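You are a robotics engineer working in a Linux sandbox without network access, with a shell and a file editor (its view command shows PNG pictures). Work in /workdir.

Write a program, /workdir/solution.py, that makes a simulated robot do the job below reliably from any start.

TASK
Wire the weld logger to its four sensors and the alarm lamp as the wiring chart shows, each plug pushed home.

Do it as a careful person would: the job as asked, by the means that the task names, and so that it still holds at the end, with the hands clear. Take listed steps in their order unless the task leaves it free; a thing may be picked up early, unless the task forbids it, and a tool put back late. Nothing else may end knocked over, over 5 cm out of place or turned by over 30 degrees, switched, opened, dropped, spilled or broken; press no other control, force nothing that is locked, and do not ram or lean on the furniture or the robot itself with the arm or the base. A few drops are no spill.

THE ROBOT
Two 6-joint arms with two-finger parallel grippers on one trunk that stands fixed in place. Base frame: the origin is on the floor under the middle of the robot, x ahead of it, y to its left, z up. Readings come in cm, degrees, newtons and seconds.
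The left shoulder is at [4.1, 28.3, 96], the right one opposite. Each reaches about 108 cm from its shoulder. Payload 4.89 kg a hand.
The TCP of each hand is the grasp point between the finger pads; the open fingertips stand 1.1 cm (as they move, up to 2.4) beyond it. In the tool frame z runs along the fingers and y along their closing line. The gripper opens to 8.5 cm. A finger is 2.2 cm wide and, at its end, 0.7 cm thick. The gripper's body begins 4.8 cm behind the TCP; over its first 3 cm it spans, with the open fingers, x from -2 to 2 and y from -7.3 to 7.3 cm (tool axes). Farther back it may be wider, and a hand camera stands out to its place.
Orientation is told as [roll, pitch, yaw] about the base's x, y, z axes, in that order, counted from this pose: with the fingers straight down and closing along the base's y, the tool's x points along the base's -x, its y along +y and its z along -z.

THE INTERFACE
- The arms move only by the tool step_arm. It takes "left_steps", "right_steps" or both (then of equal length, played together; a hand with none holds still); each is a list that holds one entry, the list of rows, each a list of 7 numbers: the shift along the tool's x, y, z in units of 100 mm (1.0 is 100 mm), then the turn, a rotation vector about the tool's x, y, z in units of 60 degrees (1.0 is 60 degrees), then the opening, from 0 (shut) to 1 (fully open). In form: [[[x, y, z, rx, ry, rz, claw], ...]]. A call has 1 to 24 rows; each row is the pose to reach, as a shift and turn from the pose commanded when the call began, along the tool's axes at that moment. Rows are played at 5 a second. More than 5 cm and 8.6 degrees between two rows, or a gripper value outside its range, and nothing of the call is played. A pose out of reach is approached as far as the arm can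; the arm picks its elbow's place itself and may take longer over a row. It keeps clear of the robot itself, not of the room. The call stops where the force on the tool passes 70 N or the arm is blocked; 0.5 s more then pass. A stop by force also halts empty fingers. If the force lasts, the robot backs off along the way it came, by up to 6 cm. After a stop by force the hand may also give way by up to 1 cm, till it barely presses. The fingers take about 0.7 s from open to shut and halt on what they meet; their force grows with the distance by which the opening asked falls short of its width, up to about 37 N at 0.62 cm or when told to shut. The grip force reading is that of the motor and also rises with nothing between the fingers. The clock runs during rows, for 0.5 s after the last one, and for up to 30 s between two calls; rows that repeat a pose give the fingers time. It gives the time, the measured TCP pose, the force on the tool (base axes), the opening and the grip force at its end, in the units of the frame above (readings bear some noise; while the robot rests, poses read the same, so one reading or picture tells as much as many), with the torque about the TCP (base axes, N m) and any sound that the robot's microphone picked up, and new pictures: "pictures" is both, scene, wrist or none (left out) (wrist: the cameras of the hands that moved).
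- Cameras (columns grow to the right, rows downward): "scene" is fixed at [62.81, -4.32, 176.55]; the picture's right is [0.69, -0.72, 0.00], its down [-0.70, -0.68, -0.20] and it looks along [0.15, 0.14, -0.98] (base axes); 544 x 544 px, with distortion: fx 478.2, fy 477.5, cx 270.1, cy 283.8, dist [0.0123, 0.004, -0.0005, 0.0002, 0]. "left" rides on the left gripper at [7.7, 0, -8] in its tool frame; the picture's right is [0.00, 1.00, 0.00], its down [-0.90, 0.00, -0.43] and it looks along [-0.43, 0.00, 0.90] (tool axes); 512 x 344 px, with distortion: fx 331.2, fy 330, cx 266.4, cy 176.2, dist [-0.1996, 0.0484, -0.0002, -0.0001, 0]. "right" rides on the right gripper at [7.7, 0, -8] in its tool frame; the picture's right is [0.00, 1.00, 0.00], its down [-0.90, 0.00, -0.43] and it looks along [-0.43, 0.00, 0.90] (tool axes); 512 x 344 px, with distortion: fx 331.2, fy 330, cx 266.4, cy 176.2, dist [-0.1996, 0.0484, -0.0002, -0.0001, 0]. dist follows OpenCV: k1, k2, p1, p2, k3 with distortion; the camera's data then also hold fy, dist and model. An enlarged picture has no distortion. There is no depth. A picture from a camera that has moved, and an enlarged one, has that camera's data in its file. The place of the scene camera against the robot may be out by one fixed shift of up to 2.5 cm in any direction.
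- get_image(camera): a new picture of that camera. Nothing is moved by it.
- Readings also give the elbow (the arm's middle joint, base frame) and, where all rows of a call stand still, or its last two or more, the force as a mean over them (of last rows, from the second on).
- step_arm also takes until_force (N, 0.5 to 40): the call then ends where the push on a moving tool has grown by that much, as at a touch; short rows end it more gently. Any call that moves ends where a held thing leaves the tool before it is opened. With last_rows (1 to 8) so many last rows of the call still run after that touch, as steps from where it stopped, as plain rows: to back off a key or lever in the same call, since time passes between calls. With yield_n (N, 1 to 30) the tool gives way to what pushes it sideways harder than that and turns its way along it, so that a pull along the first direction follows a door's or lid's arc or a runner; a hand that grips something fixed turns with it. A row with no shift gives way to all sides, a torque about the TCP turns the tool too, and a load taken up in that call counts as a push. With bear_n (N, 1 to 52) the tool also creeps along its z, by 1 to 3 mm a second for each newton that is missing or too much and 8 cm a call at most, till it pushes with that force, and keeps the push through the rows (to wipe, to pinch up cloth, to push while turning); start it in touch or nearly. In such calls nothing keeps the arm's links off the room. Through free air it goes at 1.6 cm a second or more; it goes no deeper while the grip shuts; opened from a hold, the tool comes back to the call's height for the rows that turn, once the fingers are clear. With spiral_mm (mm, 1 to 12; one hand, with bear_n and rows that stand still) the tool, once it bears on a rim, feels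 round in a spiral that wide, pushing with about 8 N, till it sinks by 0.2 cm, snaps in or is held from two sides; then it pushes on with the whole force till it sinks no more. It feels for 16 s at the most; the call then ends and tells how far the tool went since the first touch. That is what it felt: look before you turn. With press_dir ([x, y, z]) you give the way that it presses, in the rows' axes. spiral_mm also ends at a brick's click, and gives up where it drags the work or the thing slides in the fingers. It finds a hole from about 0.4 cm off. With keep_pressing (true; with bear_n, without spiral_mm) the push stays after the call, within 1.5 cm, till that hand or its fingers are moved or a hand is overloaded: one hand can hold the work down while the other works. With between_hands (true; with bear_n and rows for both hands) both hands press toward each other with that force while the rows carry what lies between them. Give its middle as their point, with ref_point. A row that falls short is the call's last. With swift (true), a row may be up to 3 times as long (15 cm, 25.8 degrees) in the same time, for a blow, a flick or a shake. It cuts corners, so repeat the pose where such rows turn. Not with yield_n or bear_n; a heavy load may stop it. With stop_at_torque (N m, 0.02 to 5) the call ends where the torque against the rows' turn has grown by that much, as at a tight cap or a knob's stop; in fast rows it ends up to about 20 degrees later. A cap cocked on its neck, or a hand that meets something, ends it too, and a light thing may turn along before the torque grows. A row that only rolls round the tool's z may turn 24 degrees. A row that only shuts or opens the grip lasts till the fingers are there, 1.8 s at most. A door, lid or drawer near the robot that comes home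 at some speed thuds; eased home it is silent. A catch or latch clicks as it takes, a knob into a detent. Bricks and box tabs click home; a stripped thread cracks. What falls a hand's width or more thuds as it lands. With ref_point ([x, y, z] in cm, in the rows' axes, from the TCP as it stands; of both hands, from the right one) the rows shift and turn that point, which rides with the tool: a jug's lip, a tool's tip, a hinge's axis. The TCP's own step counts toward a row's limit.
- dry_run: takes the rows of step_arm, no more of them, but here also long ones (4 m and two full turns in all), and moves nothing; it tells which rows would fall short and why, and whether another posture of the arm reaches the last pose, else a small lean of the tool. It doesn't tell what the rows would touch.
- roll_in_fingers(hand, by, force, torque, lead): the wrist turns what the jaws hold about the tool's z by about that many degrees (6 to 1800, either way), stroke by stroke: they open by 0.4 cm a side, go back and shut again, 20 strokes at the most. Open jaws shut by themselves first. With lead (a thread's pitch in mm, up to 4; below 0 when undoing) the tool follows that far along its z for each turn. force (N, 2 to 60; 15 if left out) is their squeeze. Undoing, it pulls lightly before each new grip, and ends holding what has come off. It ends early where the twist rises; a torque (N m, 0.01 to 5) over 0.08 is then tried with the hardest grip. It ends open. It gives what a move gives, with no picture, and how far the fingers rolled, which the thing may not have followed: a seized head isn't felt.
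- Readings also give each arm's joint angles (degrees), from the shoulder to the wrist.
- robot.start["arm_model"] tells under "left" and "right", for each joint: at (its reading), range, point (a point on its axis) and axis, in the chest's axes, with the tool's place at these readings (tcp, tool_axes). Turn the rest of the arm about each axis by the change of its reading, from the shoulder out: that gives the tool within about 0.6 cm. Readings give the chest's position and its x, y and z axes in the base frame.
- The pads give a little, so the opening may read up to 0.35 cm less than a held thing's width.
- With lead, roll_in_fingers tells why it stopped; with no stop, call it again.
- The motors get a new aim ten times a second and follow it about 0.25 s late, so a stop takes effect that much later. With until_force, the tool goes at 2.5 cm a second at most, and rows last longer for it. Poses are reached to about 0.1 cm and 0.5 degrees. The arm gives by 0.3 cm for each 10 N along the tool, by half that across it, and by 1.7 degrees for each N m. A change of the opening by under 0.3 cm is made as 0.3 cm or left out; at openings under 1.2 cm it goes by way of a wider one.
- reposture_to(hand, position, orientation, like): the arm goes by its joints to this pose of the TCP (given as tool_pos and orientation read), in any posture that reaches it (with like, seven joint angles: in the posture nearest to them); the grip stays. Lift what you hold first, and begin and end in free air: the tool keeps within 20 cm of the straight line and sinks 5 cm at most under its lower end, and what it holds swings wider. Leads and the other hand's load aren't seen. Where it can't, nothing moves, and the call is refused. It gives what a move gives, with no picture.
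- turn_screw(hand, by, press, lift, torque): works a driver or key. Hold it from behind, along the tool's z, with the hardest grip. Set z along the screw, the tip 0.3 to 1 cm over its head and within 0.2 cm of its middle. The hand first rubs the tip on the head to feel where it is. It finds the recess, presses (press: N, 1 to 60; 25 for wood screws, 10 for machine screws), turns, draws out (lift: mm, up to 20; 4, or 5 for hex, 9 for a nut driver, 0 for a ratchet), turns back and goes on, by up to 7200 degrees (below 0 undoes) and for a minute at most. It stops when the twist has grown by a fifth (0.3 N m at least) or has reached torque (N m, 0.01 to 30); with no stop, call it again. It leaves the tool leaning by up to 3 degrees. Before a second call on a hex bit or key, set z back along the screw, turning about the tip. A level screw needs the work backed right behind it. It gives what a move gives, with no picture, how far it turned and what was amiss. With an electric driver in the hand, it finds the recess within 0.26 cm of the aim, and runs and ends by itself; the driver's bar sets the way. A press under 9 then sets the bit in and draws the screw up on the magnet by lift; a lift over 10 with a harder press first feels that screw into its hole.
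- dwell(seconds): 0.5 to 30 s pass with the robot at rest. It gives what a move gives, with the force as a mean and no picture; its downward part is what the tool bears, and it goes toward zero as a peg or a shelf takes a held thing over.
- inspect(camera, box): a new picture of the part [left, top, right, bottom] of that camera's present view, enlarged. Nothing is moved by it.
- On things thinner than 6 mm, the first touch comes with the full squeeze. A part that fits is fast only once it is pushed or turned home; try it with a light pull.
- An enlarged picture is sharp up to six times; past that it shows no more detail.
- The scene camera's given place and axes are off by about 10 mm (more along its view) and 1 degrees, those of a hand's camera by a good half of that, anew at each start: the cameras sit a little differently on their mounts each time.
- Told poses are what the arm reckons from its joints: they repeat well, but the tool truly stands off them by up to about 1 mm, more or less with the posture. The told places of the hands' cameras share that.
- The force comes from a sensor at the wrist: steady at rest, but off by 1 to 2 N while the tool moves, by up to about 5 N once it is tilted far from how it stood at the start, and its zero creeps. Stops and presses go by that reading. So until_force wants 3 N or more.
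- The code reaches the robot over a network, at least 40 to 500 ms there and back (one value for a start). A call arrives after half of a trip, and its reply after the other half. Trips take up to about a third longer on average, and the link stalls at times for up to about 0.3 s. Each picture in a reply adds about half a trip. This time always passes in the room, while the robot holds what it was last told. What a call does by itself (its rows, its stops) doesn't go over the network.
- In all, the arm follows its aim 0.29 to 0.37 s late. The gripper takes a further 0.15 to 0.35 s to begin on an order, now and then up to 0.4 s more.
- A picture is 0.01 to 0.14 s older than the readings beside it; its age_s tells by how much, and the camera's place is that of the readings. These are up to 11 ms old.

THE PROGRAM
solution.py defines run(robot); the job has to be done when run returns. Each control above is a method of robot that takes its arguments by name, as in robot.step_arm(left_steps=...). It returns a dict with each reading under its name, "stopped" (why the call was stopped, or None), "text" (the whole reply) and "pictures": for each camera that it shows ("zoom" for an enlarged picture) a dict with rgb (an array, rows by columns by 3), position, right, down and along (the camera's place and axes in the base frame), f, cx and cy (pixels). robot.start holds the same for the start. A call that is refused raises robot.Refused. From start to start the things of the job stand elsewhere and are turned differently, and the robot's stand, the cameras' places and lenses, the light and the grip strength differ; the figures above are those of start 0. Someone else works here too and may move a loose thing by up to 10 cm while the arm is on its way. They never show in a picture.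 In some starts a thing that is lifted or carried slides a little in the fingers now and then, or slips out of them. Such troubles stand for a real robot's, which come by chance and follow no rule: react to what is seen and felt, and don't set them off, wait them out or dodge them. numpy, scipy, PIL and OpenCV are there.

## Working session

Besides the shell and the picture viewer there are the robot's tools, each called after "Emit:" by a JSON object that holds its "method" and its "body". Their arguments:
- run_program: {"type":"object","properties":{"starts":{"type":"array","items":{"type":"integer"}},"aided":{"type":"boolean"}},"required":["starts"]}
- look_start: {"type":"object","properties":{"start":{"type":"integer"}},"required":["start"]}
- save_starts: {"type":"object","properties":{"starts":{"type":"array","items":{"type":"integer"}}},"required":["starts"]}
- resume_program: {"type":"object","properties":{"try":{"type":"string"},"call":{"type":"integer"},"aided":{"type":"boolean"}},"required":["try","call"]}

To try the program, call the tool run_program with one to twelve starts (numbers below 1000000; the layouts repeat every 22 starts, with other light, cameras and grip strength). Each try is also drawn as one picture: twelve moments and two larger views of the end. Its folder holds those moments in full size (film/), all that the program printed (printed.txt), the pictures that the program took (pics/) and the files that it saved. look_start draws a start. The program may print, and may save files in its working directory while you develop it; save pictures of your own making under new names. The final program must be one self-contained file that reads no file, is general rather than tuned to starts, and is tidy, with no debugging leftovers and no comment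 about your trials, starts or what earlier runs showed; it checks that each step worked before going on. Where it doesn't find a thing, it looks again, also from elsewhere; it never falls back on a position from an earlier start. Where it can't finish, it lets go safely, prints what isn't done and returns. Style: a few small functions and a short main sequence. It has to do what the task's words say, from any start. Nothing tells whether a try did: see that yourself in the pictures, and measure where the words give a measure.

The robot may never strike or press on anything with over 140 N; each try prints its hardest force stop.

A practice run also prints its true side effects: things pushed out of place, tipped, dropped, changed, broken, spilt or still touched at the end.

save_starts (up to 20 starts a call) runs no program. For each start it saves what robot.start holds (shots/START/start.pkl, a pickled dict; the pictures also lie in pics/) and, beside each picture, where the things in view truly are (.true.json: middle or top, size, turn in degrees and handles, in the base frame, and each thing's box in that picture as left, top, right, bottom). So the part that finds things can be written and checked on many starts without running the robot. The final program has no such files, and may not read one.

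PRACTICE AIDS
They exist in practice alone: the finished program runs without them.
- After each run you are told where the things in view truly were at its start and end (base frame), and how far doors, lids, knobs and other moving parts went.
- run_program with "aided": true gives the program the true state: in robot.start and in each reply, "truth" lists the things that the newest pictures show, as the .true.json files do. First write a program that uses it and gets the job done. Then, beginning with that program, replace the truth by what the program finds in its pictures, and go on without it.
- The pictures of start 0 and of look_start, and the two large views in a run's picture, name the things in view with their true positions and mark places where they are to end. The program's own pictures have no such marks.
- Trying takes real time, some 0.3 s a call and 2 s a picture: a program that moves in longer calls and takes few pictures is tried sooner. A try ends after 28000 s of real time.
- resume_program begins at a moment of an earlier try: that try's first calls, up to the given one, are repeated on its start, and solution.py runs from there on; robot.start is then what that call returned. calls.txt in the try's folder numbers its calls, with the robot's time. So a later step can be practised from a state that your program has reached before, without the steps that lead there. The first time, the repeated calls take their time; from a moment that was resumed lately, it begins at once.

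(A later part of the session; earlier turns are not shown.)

Emit:
{"method": "run_program", "body": {"starts": [145,149,150,151,152,153,154,155,156,157,158,160]}}

```text
start 145: the program ran to its end; ended at 926 s after 345 calls; force stops 0; side effects: none; picture: runs/032_start145/film.png
truly, at the start (base frame, cm): red lead middle [63.3, 18.9, 74.4]; red plug middle [70.1, 4.2, 74.7], turned -163.0 degrees; red plug middle [73.5, 6.3, 74.7], turned -155.0 degrees; blue lead middle [65.0, 30.1, 74.3]; blue plug middle [64.5, 13.5, 74.7], turned 25.0 degrees; blue plug middle [68.5, 13.9, 74.7], turned 156.0 degrees; green lead middle [83.3, 33.2, 74.3]; green plug middle [78.5, 18.3, 74.7], turned -17.0 degrees; green plug middle [82.0, 16.4, 74.7], turned -18.0 degrees; yellow lead middle [73.6, -7.8, 74.3]; yellow plug middle [78.8, 7.2, 74.7], turned -7.0 degrees; yellow plug middle [82.7, 6.3, 74.7], turned 9.0 degrees; white lead middle [78.6, -23.6, 74.3]; white plug middle [76.7, -7.1, 74.7], turned 151.0 degrees; white plug middle [80.7, -7.1, 74.7], turned 20.0 degrees
truly, at the end (base frame, cm): red lead middle [70.1, 19.7, 75.6]; red plug middle [84.2, 4.5, 77.6], turned -94.0 degrees; red plug middle [84.2, 37.0, 77.6], turned -170.0 degrees; blue lead middle [71.8, 12.2, 75.8]; blue plug middle [84.2, 27.5, 77.6], turned 94.0 degrees; blue plug middle [84.2, -3.5, 77.6], turned 99.0 degrees; green lead middle [72.6, 20.7, 75.2]; green plug middle [84.2, 18.0, 77.6], turned 95.0 degrees; green plug middle [84.2, 8.5, 77.6], turned 93.0 degrees; yellow lead middle [76.2, -3.5, 75.9]; yellow plug middle [84.2, -7.5, 77.5], turned -36.0 degrees; yellow plug middle [84.2, -17.0, 77.6], turned 83.0 degrees; white lead middle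 [71.0, -13.1, 75.3]; white plug middle [84.2, -26.5, 77.6], turned 40.0 degrees; white plug middle [84.2, 0.5, 77.6], turned 85.0 degrees
home 10 calls 345

start 149: the program ran to its end; ended at 880 s after 308 calls; force stops 0; side effects: none; picture: runs/032_start149/film.png
truly, at the start (base frame, cm): red lead middle [65.1, 39.2, 74.4]; red plug middle [61.3, 22.9, 74.8], turned 172.0 degrees; red plug middle [65.3, 22.7, 74.7], turned 175.0 degrees; blue lead middle [66.1, 27.8, 74.3]; blue plug middle [62.7, 11.4, 74.7], turned 36.0 degrees; blue plug middle [66.7, 11.3, 74.7], turned 107.0 degrees; green lead middle [73.9, 31.4, 74.3]; green plug middle [75.8, 14.9, 74.7], turned 156.0 degrees; green plug middle [79.6, 15.8, 74.7], turned 142.0 degrees; yellow lead middle [68.0, -25.5, 74.3]; yellow plug middle [65.4, -9.1, 74.7], turned 14.0 degrees; yellow plug middle [69.4, -9.0, 74.7], turned 66.0 degrees; white lead middle [72.5, -10.0, 74.3]; white plug middle [72.5, 6.8, 74.7], turned -2.0 degrees; white plug middle [76.2, 5.2, 74.7], turned -16.0 degrees
truly, at the end (base frame, cm): red lead middle [72.3, 25.7, 75.6]; red plug middle [84.2, 42.0, 77.6], turned -126.0 degrees; red plug middle [84.2, 9.5, 77.5], turned 124.0 degrees; blue lead middle [71.9, 17.0, 75.7]; blue plug middle [84.2, 32.5, 77.5], turned 119.0 degrees; blue plug middle [84.2, 1.5, 77.6], turned 111.0 degrees; green lead middle [68.1, 18.5, 75.0]; green plug middle [84.2, 13.5, 77.5], turned 127.0 degrees; green plug middle [84.2, 23.0, 77.6], turned -170.0 degrees; yellow lead middle [68.6, -8.1, 75.3]; yellow plug middle [84.2, -12.0, 77.6], turned 52.0 degrees; yellow plug middle [84.2, -2.5, 77.6], turned -67.0 degrees; white lead middle [69.4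, -9.3, 75.6]; white plug middle [84.2, 5.5, 77.6], turned -79.0 degrees; white plug middle [84.2, -21.5, 77.6], turned -83.0 degrees
home 10 calls 308

start 150: the program ran to its end; ended at 836 s after 330 calls; force stops 0; side effects: none; picture: runs/032_start150/film.png
truly, at the start (base frame, cm): red lead middle [67.7, 14.9, 74.3]; red plug middle [68.6, -1.9, 74.7], turned 162.0 degrees; red plug middle [72.4, -0.6, 74.7], turned -167.0 degrees; blue lead middle [71.1, 23.2, 74.3]; blue plug middle [69.3, 6.6, 74.7], turned 16.0 degrees; blue plug middle [73.3, 6.7, 74.7], turned 43.0 degrees; green lead middle [80.4, 22.4, 74.3]; green plug middle [77.4, 6.1, 74.7], turned 36.0 degrees; green plug middle [81.4, 5.8, 74.7], turned 12.0 degrees; yellow lead middle [63.1, -29.9, 74.3]; yellow plug middle [62.9, -13.3, 74.7], turned 3.0 degrees; yellow plug middle [66.9, -13.7, 74.7], turned 58.0 degrees; white lead middle [80.7, -36.1, 74.3]; white plug middle [80.8, -19.5, 74.7], turned 28.0 degrees; white plug middle [84.7, -20.0, 74.7], turned 9.0 degrees
truly, at the end (base frame, cm): red lead middle [70.2, 16.4, 75.7]; red plug middle [84.2, -0.4, 77.6], turned -92.0 degrees; red plug middle [84.2, 32.0, 77.6], turned 106.0 degrees; blue lead middle [69.9, 7.0, 75.4]; blue plug middle [84.2, -8.4, 77.5], turned -98.0 degrees; blue plug middle [84.2, 22.5, 77.6], turned -128.0 degrees; green lead middle [69.4, 13.3, 75.2]; green plug middle [84.2, 3.5, 77.6], turned -100.0 degrees; green plug middle [84.2, 13.0, 77.6], turned 90.0 degrees; yellow lead middle [68.6, -16.6, 75.2]; yellow plug middle [84.2, -22.0, 77.5], turned -53.0 degrees; yellow plug middle [84.2, -12.4, 77.6], turned 75.0 degrees; white lead middle [71.0, -18.3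, 75.7]; white plug middle [84.2, -31.5, 77.6], turned 87.0 degrees; white plug middle [84.2, -4.5, 77.6], turned -81.0 degrees
home 10 calls 330

start 151: the program ran to its end; ended at 1096 s after 379 calls; force stops 0; side effects: none; picture: runs/032_start151/film.png
truly, at the start (base frame, cm): red lead middle [80.8, 17.0, 74.3]; red plug middle [74.8, 1.5, 74.7], turned 96.0 degrees; red plug middle [78.7, 0.5, 74.7], turned 96.0 degrees; blue lead middle [68.8, 16.9, 74.3]; blue plug middle [66.6, 0.4, 74.7], turned 13.0 degrees; blue plug middle [70.6, 0.4, 74.7], turned 37.0 degrees; green lead middle [80.6, 32.6, 74.4]; green plug middle [79.9, 16.6, 74.7], turned 38.0 degrees; green plug middle [83.9, 16.0, 74.7], turned 8.0 degrees; yellow lead middle [58.2, -32.3, 73.0]; yellow plug middle [64.2, -17.1, 74.7], turned -33.0 degrees; yellow plug middle [67.7, -19.2, 74.7], turned -32.0 degrees; white lead middle [81.8, -36.7, 74.3]; white plug middle [79.5, -21.0, 74.7], turned 43.0 degrees; white plug middle [83.3, -19.9, 74.7], turned 24.0 degrees
truly, at the end (base frame, cm): red lead middle [75.5, 17.3, 76.0]; red plug middle [84.2, -0.5, 77.6], turned -91.0 degrees; red plug middle [84.2, 32.0, 77.6], turned -85.0 degrees; blue lead middle [71.6, 7.2, 75.5]; blue plug middle [84.2, 22.5, 77.6], turned -74.0 degrees; blue plug middle [84.2, -8.5, 77.6], turned -97.0 degrees; green lead middle [75.4, 16.3, 75.4]; green plug middle [84.2, 3.5, 77.6], turned -91.0 degrees; green plug middle [84.2, 13.0, 77.6], turned 91.0 degrees; yellow lead middle [68.1, -16.2, 75.5]; yellow plug middle [84.2, -12.5, 77.6], turned -90.0 degrees; yellow plug middle [84.2, -22.0, 77.6], turned -90.0 degrees; white lead middle [71.1, -18.2, 75.7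]; white plug middle [84.2, -31.5, 77.6], turned 83.0 degrees; white plug middle [84.2, -4.5, 77.6], turned 84.0 degrees
home 10 calls 379

start 152: the program ran to its end; ended at 908 s after 357 calls; force stops 0; side effects: none; picture: runs/032_start152/film.png
truly, at the start (base frame, cm): red lead middle [60.9, 16.0, 74.2]; red plug middle [65.1, -0.1, 74.7], turned -160.0 degrees; red plug middle [68.8, 1.4, 74.7], turned -160.0 degrees; blue lead middle [69.4, 26.3, 74.3]; blue plug middle [68.0, 9.8, 74.7], turned 26.0 degrees; blue plug middle [72.0, 9.9, 74.7], turned 39.0 degrees; green lead middle [82.9, 26.4, 74.3]; green plug middle [80.8, 11.6, 74.7], turned -13.0 degrees; green plug middle [81.7, 9.9, 74.7], turned 110.0 degrees; yellow lead middle [68.3, -29.5, 74.3]; yellow plug middle [66.2, -13.1, 74.7], turned 10.0 degrees; yellow plug middle [70.2, -13.0, 74.7], turned 65.0 degrees; white lead middle [77.9, -24.4, 74.3]; white plug middle [76.8, -7.8, 74.7], turned 32.0 degrees; white plug middle [80.8, -8.0, 74.7], turned 13.0 degrees
truly, at the end (base frame, cm): red lead middle [75.4, 11.6, 75.8]; red plug middle [84.2, 32.0, 77.6], turned -91.0 degrees; red plug middle [84.2, -0.5, 77.6], turned 92.0 degrees; blue lead middle [70.0, 7.2, 75.2]; blue plug middle [84.2, -8.5, 77.6], turned -113.0 degrees; blue plug middle [84.2, 22.5, 77.6], turned -124.0 degrees; green lead middle [74.4, 16.3, 75.4]; green plug middle [84.2, 13.0, 77.5], turned 96.0 degrees; green plug middle [84.2, 3.5, 77.6], turned 97.0 degrees; yellow lead middle [68.5, -16.5, 75.5]; yellow plug middle [84.2, -22.0, 77.6], turned 44.0 degrees; yellow plug middle [84.2, -12.5, 77.6], turned -40.0 degrees; white lead middle [69.4, -18.1, 75.4]; white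 plug middle [84.2, -4.5, 77.6], turned 81.0 degrees; white plug middle [84.2, -31.5, 77.6], turned 82.0 degrees
home 10 calls 357

start 153: the program ran to its end; ended at 923 s after 334 calls; force stops 0; side effects: none; picture: runs/032_start153/film.png
truly, at the start (base frame, cm): red lead middle [60.4, 14.5, 74.0]; red plug middle [66.4, -1.0, 74.7], turned -152.0 degrees; red plug middle [69.9, 0.9, 74.7], turned -152.0 degrees; blue lead middle [75.3, 30.0, 74.3]; blue plug middle [69.1, 14.6, 74.7], turned -2.0 degrees; blue plug middle [73.0, 13.5, 74.7], turned 22.0 degrees; green lead middle [81.6, 15.6, 74.3]; green plug middle [77.3, 0.2, 74.7], turned 8.0 degrees; green plug middle [81.1, -1.0, 74.7], turned -13.0 degrees; yellow lead middle [67.5, -33.6, 74.3]; yellow plug middle [63.7, -17.5, 74.7], turned 16.0 degrees; yellow plug middle [67.7, -17.0, 74.7], turned 71.0 degrees; white lead middle [80.8, -36.2, 74.3]; white plug middle [79.9, -20.3, 74.7], turned 34.0 degrees; white plug middle [83.8, -19.6, 74.7], turned 17.0 degrees
truly, at the end (base frame, cm): red lead middle [74.4, 13.7, 76.2]; red plug middle [84.2, 32.0, 77.6], turned -91.0 degrees; red plug middle [84.2, -0.5, 77.6], turned 102.0 degrees; blue lead middle [71.5, 10.0, 75.6]; blue plug middle [84.2, -8.5, 77.6], turned 96.0 degrees; blue plug middle [84.2, 22.5, 77.6], turned -92.0 degrees; green lead middle [69.2, 3.4, 75.5]; green plug middle [84.2, 3.5, 77.6], turned 119.0 degrees; green plug middle [84.2, 13.0, 77.6], turned 90.0 degrees; yellow lead middle [68.6, -17.3, 75.3]; yellow plug middle [84.2, -22.0, 77.6], turned -60.0 degrees; yellow plug middle [84.2, -12.5, 77.6], turned -83.0 degrees; white lead middle [72.0, -18.2, 76.0]; white plug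 middle [84.2, -4.5, 77.6], turned -90.0 degrees; white plug middle [84.2, -31.5, 77.6], turned -76.0 degrees
home 10 calls 334

start 154: the program ran to its end; ended at 906 s after 344 calls; force stops 0; side effects: none; picture: runs/032_start154/film.png
truly, at the start (base frame, cm): red lead middle [69.3, 17.2, 74.3]; red plug middle [68.7, 0.6, 74.7], turned 17.0 degrees; red plug middle [72.6, 1.0, 74.7], turned 18.0 degrees; blue lead middle [73.8, 30.1, 74.4]; blue plug middle [69.0, 14.4, 74.7], turned 164.0 degrees; blue plug middle [73.6, 13.2, 74.8], turned -151.0 degrees; green lead middle [76.8, 19.2, 74.4]; green plug middle [78.6, 2.6, 74.7], turned -172.0 degrees; green plug middle [82.4, 3.6, 74.7], turned -169.0 degrees; yellow lead middle [66.8, -25.2, 74.3]; yellow plug middle [66.3, -8.6, 74.7], turned 5.0 degrees; yellow plug middle [70.3, -9.0, 74.7], turned 59.0 degrees; white lead middle [81.6, -33.9, 74.3]; white plug middle [78.9, -17.5, 74.7], turned 37.0 degrees; white plug middle [82.9, -17.4, 74.7], turned 18.0 degrees
truly, at the end (base frame, cm): red lead middle [74.3, 14.1, 76.1]; red plug middle [84.2, 32.0, 77.6], turned -97.0 degrees; red plug middle [84.2, -0.5, 77.6], turned 93.0 degrees; blue lead middle [71.6, 10.9, 75.7]; blue plug middle [84.2, -8.5, 77.6], turned -137.0 degrees; blue plug middle [84.2, 22.5, 77.6], turned -121.0 degrees; green lead middle [73.4, 15.6, 75.6]; green plug middle [84.2, 13.0, 77.6], turned 91.0 degrees; green plug middle [84.2, 3.5, 77.6], turned -90.0 degrees; yellow lead middle [70.9, -11.9, 75.2]; yellow plug middle [84.2, -22.0, 77.5], turned -49.0 degrees; yellow plug middle [84.2, -12.5, 77.6], turned 77.0 degrees; white lead middle [71.0, -18.0, 75.4]; white plug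 middle [84.2, -31.5, 77.6], turned -71.0 degrees; white plug middle [84.2, -4.5, 77.6], turned 88.0 degrees
home 10 calls 344

start 155: the program ran to its end; ended at 1116 s after 423 calls; force stops 0; side effects: none; picture: runs/032_start155/film.png
truly, at the start (base frame, cm): red lead middle [72.9, 20.2, 74.3]; red plug middle [68.5, 4.1, 74.7], turned 95.0 degrees; red plug middle [72.5, 3.6, 74.7], turned 117.0 degrees; blue lead middle [73.6, 33.7, 74.4]; blue plug middle [68.4, 17.9, 74.7], turned 125.0 degrees; blue plug middle [72.3, 17.1, 74.7], turned 164.0 degrees; green lead middle [82.9, 28.3, 74.3]; green plug middle [78.8, 13.2, 74.7], turned -12.0 degrees; green plug middle [82.4, 11.5, 74.7], turned -14.0 degrees; yellow lead middle [64.9, -23.1, 74.3]; yellow plug middle [65.7, -6.5, 74.7], turned 0.0 degrees; yellow plug middle [69.7, -7.2, 74.7], turned 55.0 degrees; white lead middle [74.7, -29.2, 74.3]; white plug middle [78.8, -13.2, 74.7], turned 14.0 degrees; white plug middle [82.5, -14.6, 74.7], turned -6.0 degrees
truly, at the end (base frame, cm): red lead middle [71.2, 20.4, 75.3]; red plug middle [84.2, 4.5, 77.6], turned 91.0 degrees; red plug middle [84.2, 37.0, 77.6], turned -180.0 degrees; blue lead middle [71.7, 12.1, 75.5]; blue plug middle [84.2, 27.5, 77.6], turned -94.0 degrees; blue plug middle [84.2, -3.5, 77.6], turned -98.0 degrees; green lead middle [69.0, 17.5, 76.1]; green plug middle [84.2, 18.0, 77.6], turned 89.0 degrees; green plug middle [84.2, 8.5, 77.6], turned 86.0 degrees; yellow lead middle [68.5, -11.7, 75.4]; yellow plug middle [84.2, -17.0, 77.6], turned -79.0 degrees; yellow plug middle [84.2, -7.5, 77.6], turned -72.0 degrees; white lead middle [71.0, -13.4, 75.5]; white plug middle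 [84.2, -26.5, 77.5], turned 25.0 degrees; white plug middle [84.2, 0.5, 77.6], turned -89.0 degrees
home 10 calls 423

start 156: the program ran to its end; ended at 798 s after 315 calls; force stops 0; side effects: none; picture: runs/032_start156/film.png
truly, at the start (base frame, cm): red lead middle [60.7, 28.8, 74.4]; red plug middle [61.1, 12.1, 74.7], turned 160.0 degrees; red plug middle [64.3, 12.9, 74.7], turned -169.0 degrees; blue lead middle [72.7, 14.7, 74.5]; blue plug middle [73.2, -1.5, 74.7], turned 12.0 degrees; blue plug middle [77.1, -1.1, 74.7], turned 167.0 degrees; green lead middle [68.2, 22.9, 74.4]; green plug middle [75.3, 7.8, 74.7], turned -154.0 degrees; green plug middle [78.5, 10.1, 74.7], turned -149.0 degrees; yellow lead middle [63.6, -26.9, 74.3]; yellow plug middle [61.4, -10.5, 74.7], turned 11.0 degrees; yellow plug middle [65.4, -10.4, 74.7], turned 65.0 degrees; white lead middle [83.6, -35.8, 74.3]; white plug middle [79.9, -21.7, 74.7], turned 77.0 degrees; white plug middle [83.1, -19.2, 74.7], turned 47.0 degrees
truly, at the end (base frame, cm): red lead middle [72.3, 15.7, 75.6]; red plug middle [84.2, 32.0, 77.6], turned 95.0 degrees; red plug middle [84.2, -0.5, 77.6], turned 146.0 degrees; blue lead middle [69.7, 7.1, 75.7]; blue plug middle [84.2, -8.5, 77.6], turned -152.0 degrees; blue plug middle [84.2, 22.5, 77.6], turned 110.0 degrees; green lead middle [68.1, 9.5, 75.2]; green plug middle [84.2, 3.5, 77.6], turned -97.0 degrees; green plug middle [84.2, 13.0, 77.6], turned -97.0 degrees; yellow lead middle [69.0, -19.8, 75.9]; yellow plug middle [84.2, -22.0, 77.6], turned -74.0 degrees; yellow plug middle [84.2, -12.5, 77.6], turned 89.0 degrees; white lead middle [69.9, -16.0, 75.4]; white plug middle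 [84.2, -4.5, 77.6], turned -87.0 degrees; white plug middle [84.2, -31.5, 77.6], turned -20.0 degrees
home 10 calls 315

start 157: the program ran to its end; ended at 759 s after 303 calls; force stops 0; side effects: none; picture: runs/032_start157/film.png
truly, at the start (base frame, cm): red lead middle [61.5, 32.8, 74.3]; red plug middle [63.3, 16.3, 74.7], turned -174.0 degrees; red plug middle [67.2, 17.2, 74.7], turned 177.0 degrees; blue lead middle [74.9, 17.1, 74.3]; blue plug middle [71.9, 2.6, 74.7], turned -25.0 degrees; blue plug middle [75.3, 0.5, 74.7], turned 80.0 degrees; green lead middle [83.2, 26.9, 74.3]; green plug middle [78.5, 12.0, 74.7], turned -16.0 degrees; green plug middle [82.0, 10.1, 74.7], turned -18.0 degrees; yellow lead middle [61.3, -21.5, 74.3]; yellow plug middle [64.7, -5.2, 74.7], turned -18.0 degrees; yellow plug middle [68.5, -6.5, 74.7], turned -18.0 degrees; white lead middle [80.1, -29.0, 74.3]; white plug middle [76.8, -13.5, 74.7], turned 41.0 degrees; white plug middle [80.6, -12.2, 74.7], turned 25.0 degrees
truly, at the end (base frame, cm): red lead middle [72.4, 15.7, 75.8]; red plug middle [84.2, 32.0, 77.6], turned 143.0 degrees; red plug middle [84.2, -0.5, 77.6], turned -90.0 degrees; blue lead middle [74.5, 8.2, 75.5]; blue plug middle [84.2, 22.5, 77.6], turned 167.0 degrees; blue plug middle [84.2, -8.5, 77.6], turned -96.0 degrees; green lead middle [69.8, 12.7, 75.2]; green plug middle [84.2, 13.0, 77.6], turned -136.0 degrees; green plug middle [84.2, 3.5, 77.6], turned 83.0 degrees; yellow lead middle [68.7, -18.6, 75.3]; yellow plug middle [84.2, -22.0, 77.6], turned -89.0 degrees; yellow plug middle [84.2, -12.5, 77.6], turned 80.0 degrees; white lead middle [78.3, -18.1, 76.0]; white plug middle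 [84.2, -4.5, 77.6], turned 22.0 degrees; white plug middle [84.2, -31.5, 77.6], turned 90.0 degrees
home 10 calls 303

start 158: the program ran to its end; ended at 994 s after 362 calls; force stops 0; side effects: none; picture: runs/032_start158/film.png
truly, at the start (base frame, cm): red lead middle [69.2, 19.7, 74.3]; red plug middle [66.8, 3.3, 74.7], turned 80.0 degrees; red plug middle [70.8, 3.2, 74.7], turned 162.0 degrees; blue lead middle [83.6, 8.1, 74.4]; blue plug middle [77.4, -6.3, 74.7], turned -1.0 degrees; blue plug middle [81.2, -8.9, 74.7], turned -16.0 degrees; green lead middle [86.0, 18.6, 74.4]; green plug middle [83.4, 1.9, 74.7], turned 175.0 degrees; green plug middle [89.7, 2.3, 74.7], turned 169.0 degrees; yellow lead middle [78.0, -44.2, 74.5]; yellow plug middle [69.3, -30.2, 74.7], turned -144.0 degrees; yellow plug middle [74.3, -28.4, 74.7], turned -162.0 degrees; white lead middle [85.4, -36.7, 74.3]; white plug middle [79.1, -21.5, 74.7], turned -163.0 degrees; white plug middle [83.2, -20.1, 74.7], turned 30.0 degrees
truly, at the end (base frame, cm): red lead middle [77.2, 5.8, 75.9]; red plug middle [89.2, 22.0, 77.6], turned -145.0 degrees; red plug middle [89.2, -10.5, 77.6], turned -111.0 degrees; blue lead middle [84.3, 1.6, 75.5]; blue plug middle [89.2, 12.5, 77.6], turned 103.0 degrees; blue plug middle [89.2, -18.5, 77.6], turned -109.0 degrees; green lead middle [75.0, 2.4, 75.2]; green plug middle [89.2, 3.0, 77.6], turned 111.0 degrees; green plug middle [89.2, -6.5, 77.6], turned -99.0 degrees; yellow lead middle [73.8, -28.2, 75.8]; yellow plug middle [89.2, -32.0, 77.6], turned 93.0 degrees; yellow plug middle [89.2, -22.5, 77.6], turned 93.0 degrees; white lead middle [83.5, -29.2, 75.9]; white plug middle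 [89.2, -14.5, 77.5], turned -88.0 degrees; white plug middle [89.2, -41.5, 77.6], turned -79.0 degrees
home 10 calls 362

start 160: the program ran to its end; ended at 827 s after 319 calls; force stops 0; side effects: none; picture: runs/032_start160/film.png
truly, at the start (base frame, cm): red lead middle [73.4, 14.4, 74.3]; red plug middle [71.1, -2.4, 74.7], turned 40.0 degrees; red plug middle [75.1, -1.6, 74.7], turned 21.0 degrees; blue lead middle [57.4, 20.4, 72.3]; blue plug middle [64.3, 5.7, 74.8], turned -142.0 degrees; blue plug middle [67.7, 8.2, 74.7], turned -143.0 degrees; green lead middle [74.8, 26.4, 74.4]; green plug middle [79.7, 9.8, 74.8], turned -147.0 degrees; green plug middle [83.9, 13.4, 74.7], turned 22.0 degrees; yellow lead middle [62.0, -31.9, 74.3]; yellow plug middle [64.4, -15.4, 74.7], turned 6.0 degrees; yellow plug middle [68.3, -16.6, 74.7], turned -10.0 degrees; white lead middle [72.1, -29.1, 74.3]; white plug middle [76.0, -13.1, 74.7], turned 156.0 degrees; white plug middle [79.7, -14.3, 74.7], turned 14.0 degrees
truly, at the end (base frame, cm): red lead middle [72.7, 15.3, 75.8]; red plug middle [84.2, -0.5, 77.6], turned 99.0 degrees; red plug middle [84.2, 32.0, 77.6], turned 93.0 degrees; blue lead middle [72.0, 7.6, 75.5]; blue plug middle [84.2, 22.5, 77.6], turned -90.0 degrees; blue plug middle [84.2, -8.5, 77.6], turned -93.0 degrees; green lead middle [75.1, 17.0, 76.2]; green plug middle [84.2, 13.0, 77.5], turned -90.0 degrees; green plug middle [84.2, 3.5, 77.6], turned 94.0 degrees; yellow lead middle [68.1, -19.2, 75.4]; yellow plug middle [84.2, -12.5, 77.6], turned -86.0 degrees; yellow plug middle [84.2, -22.0, 77.6], turned 29.0 degrees; white lead middle [69.4, -18.0, 75.3]; white plug middle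 [84.2, -4.5, 77.6], turned 71.0 degrees; white plug middle [84.2, -31.5, 77.6], turned -77.0 degrees
home 10 calls 319
```

```bash
cd /workdir; python3 dev/t_force.py 032 | grep -v "^[0-9]* ("; python3 dev/sum.py $(cd runs; ls -d 032*) | sed 's/\[[0-9]* press_again F\] pressed/P/g' | grep -E "=====|MISS|NOT|LOST|F\]|thud|pop|fish|SEATS|fit"| cut -c1-260; cat dev/t_force.py
```

```text
032_start154 181take F17 gap79
===== 032_start145
211 end l g70,14 c3.9 [215 take LOST] MISS[6.45, 3.47, 6.39, 6.39]
248 SEATS 0.25/-0.01/.59 0.26/0.01/.60 0.21/0.00/.52 0.23/0.02/.58 0.28/0.01/.50 0.22/-0.00/.57 0.21/0.08/.53 0.23/0.04/.53 0.19/0.12/.46 0.18/0.03/.48 OUT:  CURRENT  VOLTAGE  GAS FLOW  A  B  C  D  E  WIRE SPEED  ALARM P P P P P P P P P P
344 SEATS 0.19/0.01/.60 0.20/0.04/.60 0.17/0.01/.52 0.19/0.03/.58 0.25/0.03/.50 0.19/0.02/.58 0.21/0.05/.52 0.21/0.06/.53 0.19/0.10/.47 0.16/0.08/.48 OUT: 
===== 032_start149
211 SEATS 0.15/0.02/.60 0.14/0.00/.60 0.19/0.01/.52 0.20/0.04/.60 0.17/0.00/.58 0.15/-0.01/.71 0.15/0.05/.67 0.17/0.04/.60 0.23/0.03/.55 0.21/0.03/.60 OUT:  CURRENT  VOLTAGE  GAS FLOW  A  B  C  D  E  WIRE SPEED  ALARM P P P P P P P P P P
307 SEATS 0.13/0.02/.59 0.14/0.01/.60 0.19/-0.02/.51 0.20/-0.00/.58 0.15/0.00/.59 0.18/0.01/.74 0.16/0.02/.67 0.17/0.04/.61 0.24/0.02/.54 0.21/0.03/.59 OUT: 
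===== 032_start150
233 SEATS 0.16/0.10/.74 0.16/-0.00/.64 0.18/0.01/.64 0.18/0.01/.56 0.20/0.02/.68 0.19/0.01/.57 0.17/0.01/.68 0.09/0.07/.60 0.22/-0.02/.54 0.08/0.07/.51 0.19/0.03/.52 OUT:  CURRENT  VOLTAGE  GAS FLOW  A  B  C  D  E  WIRE SPEED  ALARM P P P P P P P P P P
329 SEATS 0.16/0.02/.65 0.17/0.02/.64 0.19/0.02/.57 0.20/0.03/.68 0.18/0.07/.57 0.16/0.06/.66 0.13/0.11/.60 0.19/0.05/.53 0.08/0.02/.51 0.17/0.06/.52 OUT: 
===== 032_start151
137 side r w76,-32 >C c0.0 sc0.39 fit(2.1,-1.1,r-17,.43) NOTIN to [-4.66 0.5
256 side l g67,15 >A c0.0 fit(0.2,-0.2,r-6,.68) snap
282 SEATS 0.13/0.02/.72 0.19/0.02/.58 0.19/0.00/.58 0.20/0.01/.51 0.20/0.02/.61 0.17/0.01/.63 0.17/0.01/.71 0.17/0.04/.64 0.18/0.04/.63 0.21/0.03/.55 0.18/0.03/.60 OUT:  CURRENT  VOLTAGE  GAS FLOW  A  B  C  D  E  WIRE SPEED  ALARM P P P P P P P P P P
378 SEATS 0.19/-0.00/.58 0.21/-0.01/.57 0.19/0.03/.51 0.19/0.03/.61 0.21/0.05/.64 0.20/0.03/.69 0.19/0.07/.65 0.21/0.03/.64 0.21/0.04/.55 0.19/0.04/.62 OUT: 
===== 032_start152
29 side l r65,-0 >CURR c0.0 [34 carry thud] snap
157 side r w72,-18 s-0.1 >C c0.4 fit(0.5,-0.3,r0,.61) [165 plug_in F] fit(-0.6,0.5,r4,.79) snap
177 fish l r58,20 c4.0 sc0.00 to [1.05 0.5
208 side l g80,9 ln13. >GAS  c1.7 MISS[2.25, 0.0, 2.19, 2.19]
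260 SEATS 0.23/-0.01/.54 0.21/0.01/.55 0.15/-0.03/.48 0.22/0.02/.56 0.19/0.01/.64 0.10/-0.01/.74 0.16/0.04/.66 0.19/0.03/.65 0.18/0.03/.58 0.16/0.06/.63 OUT:  CURRENT  VOLTAGE  GAS FLOW  A  B  C  D  E  WIRE SPEED  ALARM P P P P P P P P P P
356 SEATS 0.23/-0.01/.55 0.24/0.00/.55 0.17/-0.04/.47 0.22/0.01/.55 0.21/0.02/.64 0.16/0.02/.73 0.20/0.04/.66 0.21/0.04/.67 0.18/0.04/.57 0.15/0.04/.63 OUT: 
===== 032_start153
237 SEATS 0.22/-0.03/.56 0.23/-0.01/.56 0.18/-0.03/.48 0.19/0.02/.60 0.24/0.02/.61 0.23/0.03/.68 0.17/0.06/.62 0.22/0.04/.60 0.21/0.01/.53 0.18/0.02/.57 OUT:  CURRENT  VOLTAGE  GAS FLOW  A  B  C  D  E  WIRE SPEED  ALARM P P P P P P P P P P
333 SEATS 0.21/-0.03/.55 0.24/-0.01/.56 0.18/0.03/.50 0.16/0.03/.59 0.23/0.01/.60 0.23/0.01/.70 0.20/0.06/.63 0.24/0.03/.60 0.22/0.04/.52 0.18/0.01/.58 OUT: 
===== 032_start154
176 side r w71,-21 s-0.1 >C c1.4 MISS[3.13, 0.0, 3.09, 3.09]
247 SEATS 0.21/0.01/.59 0.21/0.04/.62 0.19/0.00/.54 0.18/0.01/.64 0.18/0.00/.61 0.19/0.01/.68 0.20/0.07/.59 0.22/0.03/.57 0.09/0.11/.53 0.20/0.03/.57 OUT:  CURRENT  VOLTAGE  GAS FLOW  A  B  C  D  E  WIRE SPEED  ALARM P P P P P P P P P P
343 SEATS 0.22/0.00/.60 0.21/0.00/.61 0.22/0.03/.54 0.23/0.01/.64 0.21/0.02/.60 0.19/0.00/.67 0.21/0.06/.60 0.22/0.05/.57 0.13/-0.01/.54 0.18/0.04/.59 OUT: 
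===== 032_start155
235 side l g72,25 s1.0 c5.9 MISS[2.67, 2.67, 2.67, 2.67]
301 side l g64,24 >GAS  c1.6 fit(-0.1,0.8,r12,.76) snap
326 SEATS 0.19/-0.01/.59 0.15/0.01/.59 0.20/-0.01/.54 0.19/-0.01/.58 0.20/0.07/.55 0.16/0.02/.69 0.12/0.07/.63 0.17/0.05/.58 0.20/0.06/.51 0.19/0.06/.55 OUT:  CURRENT  VOLTAGE  GAS FLOW  A  B  C  D  E  WIRE SPEED  ALARM P P P P P P P P P P
422 SEATS 0.15/0.02/.60 0.15/0.03/.58 0.19/0.03/.54 0.20/0.03/.58 0.18/0.06/.57 0.16/0.05/.70 0.13/0.07/.61 0.13/0.09/.58 0.21/0.06/.51 0.16/0.08/.55 OUT: 
===== 032_start156
103 end l g75,8 c3.3 to [-5.49 -0.89 [108 carry LOST]
218 SEATS 0.13/-0.02/.62 0.12/0.02/.63 0.15/-0.02/.54 0.21/0.02/.66 0.17/0.01/.67 0.17/-0.01/.76 0.18/0.05/.70 0.18/0.04/.67 0.27/0.04/.56 0.22/0.03/.63 OUT:  CURRENT  VOLTAGE  GAS FLOW  A  B  C  D  E  WIRE SPEED  ALARM P P P P P P P P P P
314 SEATS 0.16/0.01/.63 0.15/0.01/.63 0.18/0.01/.55 0.21/0.04/.66 0.18/0.05/.65 0.19/0.03/.75 0.15/0.05/.70 0.19/0.04/.66 0.18/0.02/.59 0.16/0.05/.66 OUT: 
===== 032_start157
206 SEATS 0.19/0.02/.59 0.18/0.01/.56 0.20/0.04/.50 0.22/0.04/.61 0.20/0.03/.55 0.17/0.02/.62 0.17/0.07/.57 0.21/0.03/.55 0.23/0.03/.50 0.23/0.02/.52 OUT:  CURRENT  VOLTAGE  GAS FLOW  A  B  C  D  E  WIRE SPEED  ALARM P P P P P P P P P P
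302 SEATS 0.18/0.05/.58 0.19/0.04/.56 0.21/0.01/.49 0.24/-0.01/.59 0.21/0.01/.56 0.17/0.02/.60 0.19/0.03/.56 0.20/0.07/.56 0.21/0.03/.50 0.21/0.00/.52 OUT: 
===== 032_start158
161 end r y82,-26 c3.8 sc0.56 to [-3.88 -1.61 [166 carry F]
174 side r y78,-27 s-1.8 >E c2.2 sc0.49 fit(-0.7,1.4,r2,.61) [182 plug_in F] fit(-0.8,-0.1,r20,.84) NOTIN to [-3.68 -1.61
240 side r r70,6 s-0.1 >B c1.9 fit(0.1,-0.0,r-5,.74) snap
265 SEATS 0.24/-0.03/.49 0.21/-0.03/.50 0.23/0.06/.44 0.23/0.06/.51 0.19/-0.03/.61 0.07/-0.23/.49 0.19/0.07/.73 0.21/0.04/.70 0.15/-0.01/.56 0.15/0.00/.67 OUT:  CURRENT  VOLTAGE  GAS FLOW  A  B  C  D  E  WIRE SPEED  ALARM P P P P P P P P P P
361 SEATS 0.22/-0.02/.49 0.22/-0.02/.50 0.23/0.02/.43 0.22/0.04/.50 0.21/0.04/.65 0.17/0.06/.80 0.19/0.08/.70 0.22/0.04/.69 0.14/-0.00/.60 0.13/0.02/.68 OUT: 
===== 032_start160
43 side r y64,-15 >WIRE c0.1 [48 carry LOST]
222 SEATS 0.20/0.01/.63 0.20/-0.00/.63 0.16/-0.01/.56 0.18/0.06/.64 0.18/0.01/.61 0.18/0.02/.67 0.17/0.06/.64 0.17/0.06/.62 0.19/0.06/.55 0.14/0.08/.60 OUT:  CURRENT  VOLTAGE  GAS FLOW  A  B  C  D  E  WIRE SPEED  ALARM P P P P P P P P P P
318 SEATS 0.20/0.05/.63 0.20/0.05/.61 0.14/0.01/.57 0.18/0.02/.65 0.19/0.05/.61 0.17/0.05/.68 0.19/0.08/.63 0.19/0.09/.60 0.20/0.06/.54 0.19/0.05/.61 OUT: 
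import sys,glob,pickle,re,numpy as np,collections
kinds=collections.Counter()
for f in sorted(sum((glob.glob(f'/workdir/runs/{p}*/rec.pkl') for p in sys.argv[1:]),[])):
    d=pickle.load(open(f,'rb')); run=f.split('/')[3]; out=[]
    for e in d['rec']:
        r=e['r']
        if 'left_force' not in r or e['call']!='step_arm': continue
        F=max(np.linalg.norm(r['left_force']),np.linalg.norm(r['right_force']))
        gap=np.linalg.norm(np.subtract(r['left_tool_pos'],r['right_tool_pos']))
        if F>11 or gap<22: out.append(f"{e['n']}{e['fn']} F{F:.0f} gap{gap:.0f}")
        for l in r['text'].splitlines():
            if not re.match(r'(t|left_\w+|right_\w+|left_joint angles|right_joint angles|chest \w+):',l):
                kinds[(e['fn'] if 'changed by' not in l else '',re.sub(r'-?\d+\.?\d*|left|right','#',l)[:150])]+=1
    if out: print(run,'; '.join(out))
for k,v in kinds.most_common(): print(v,k)
```

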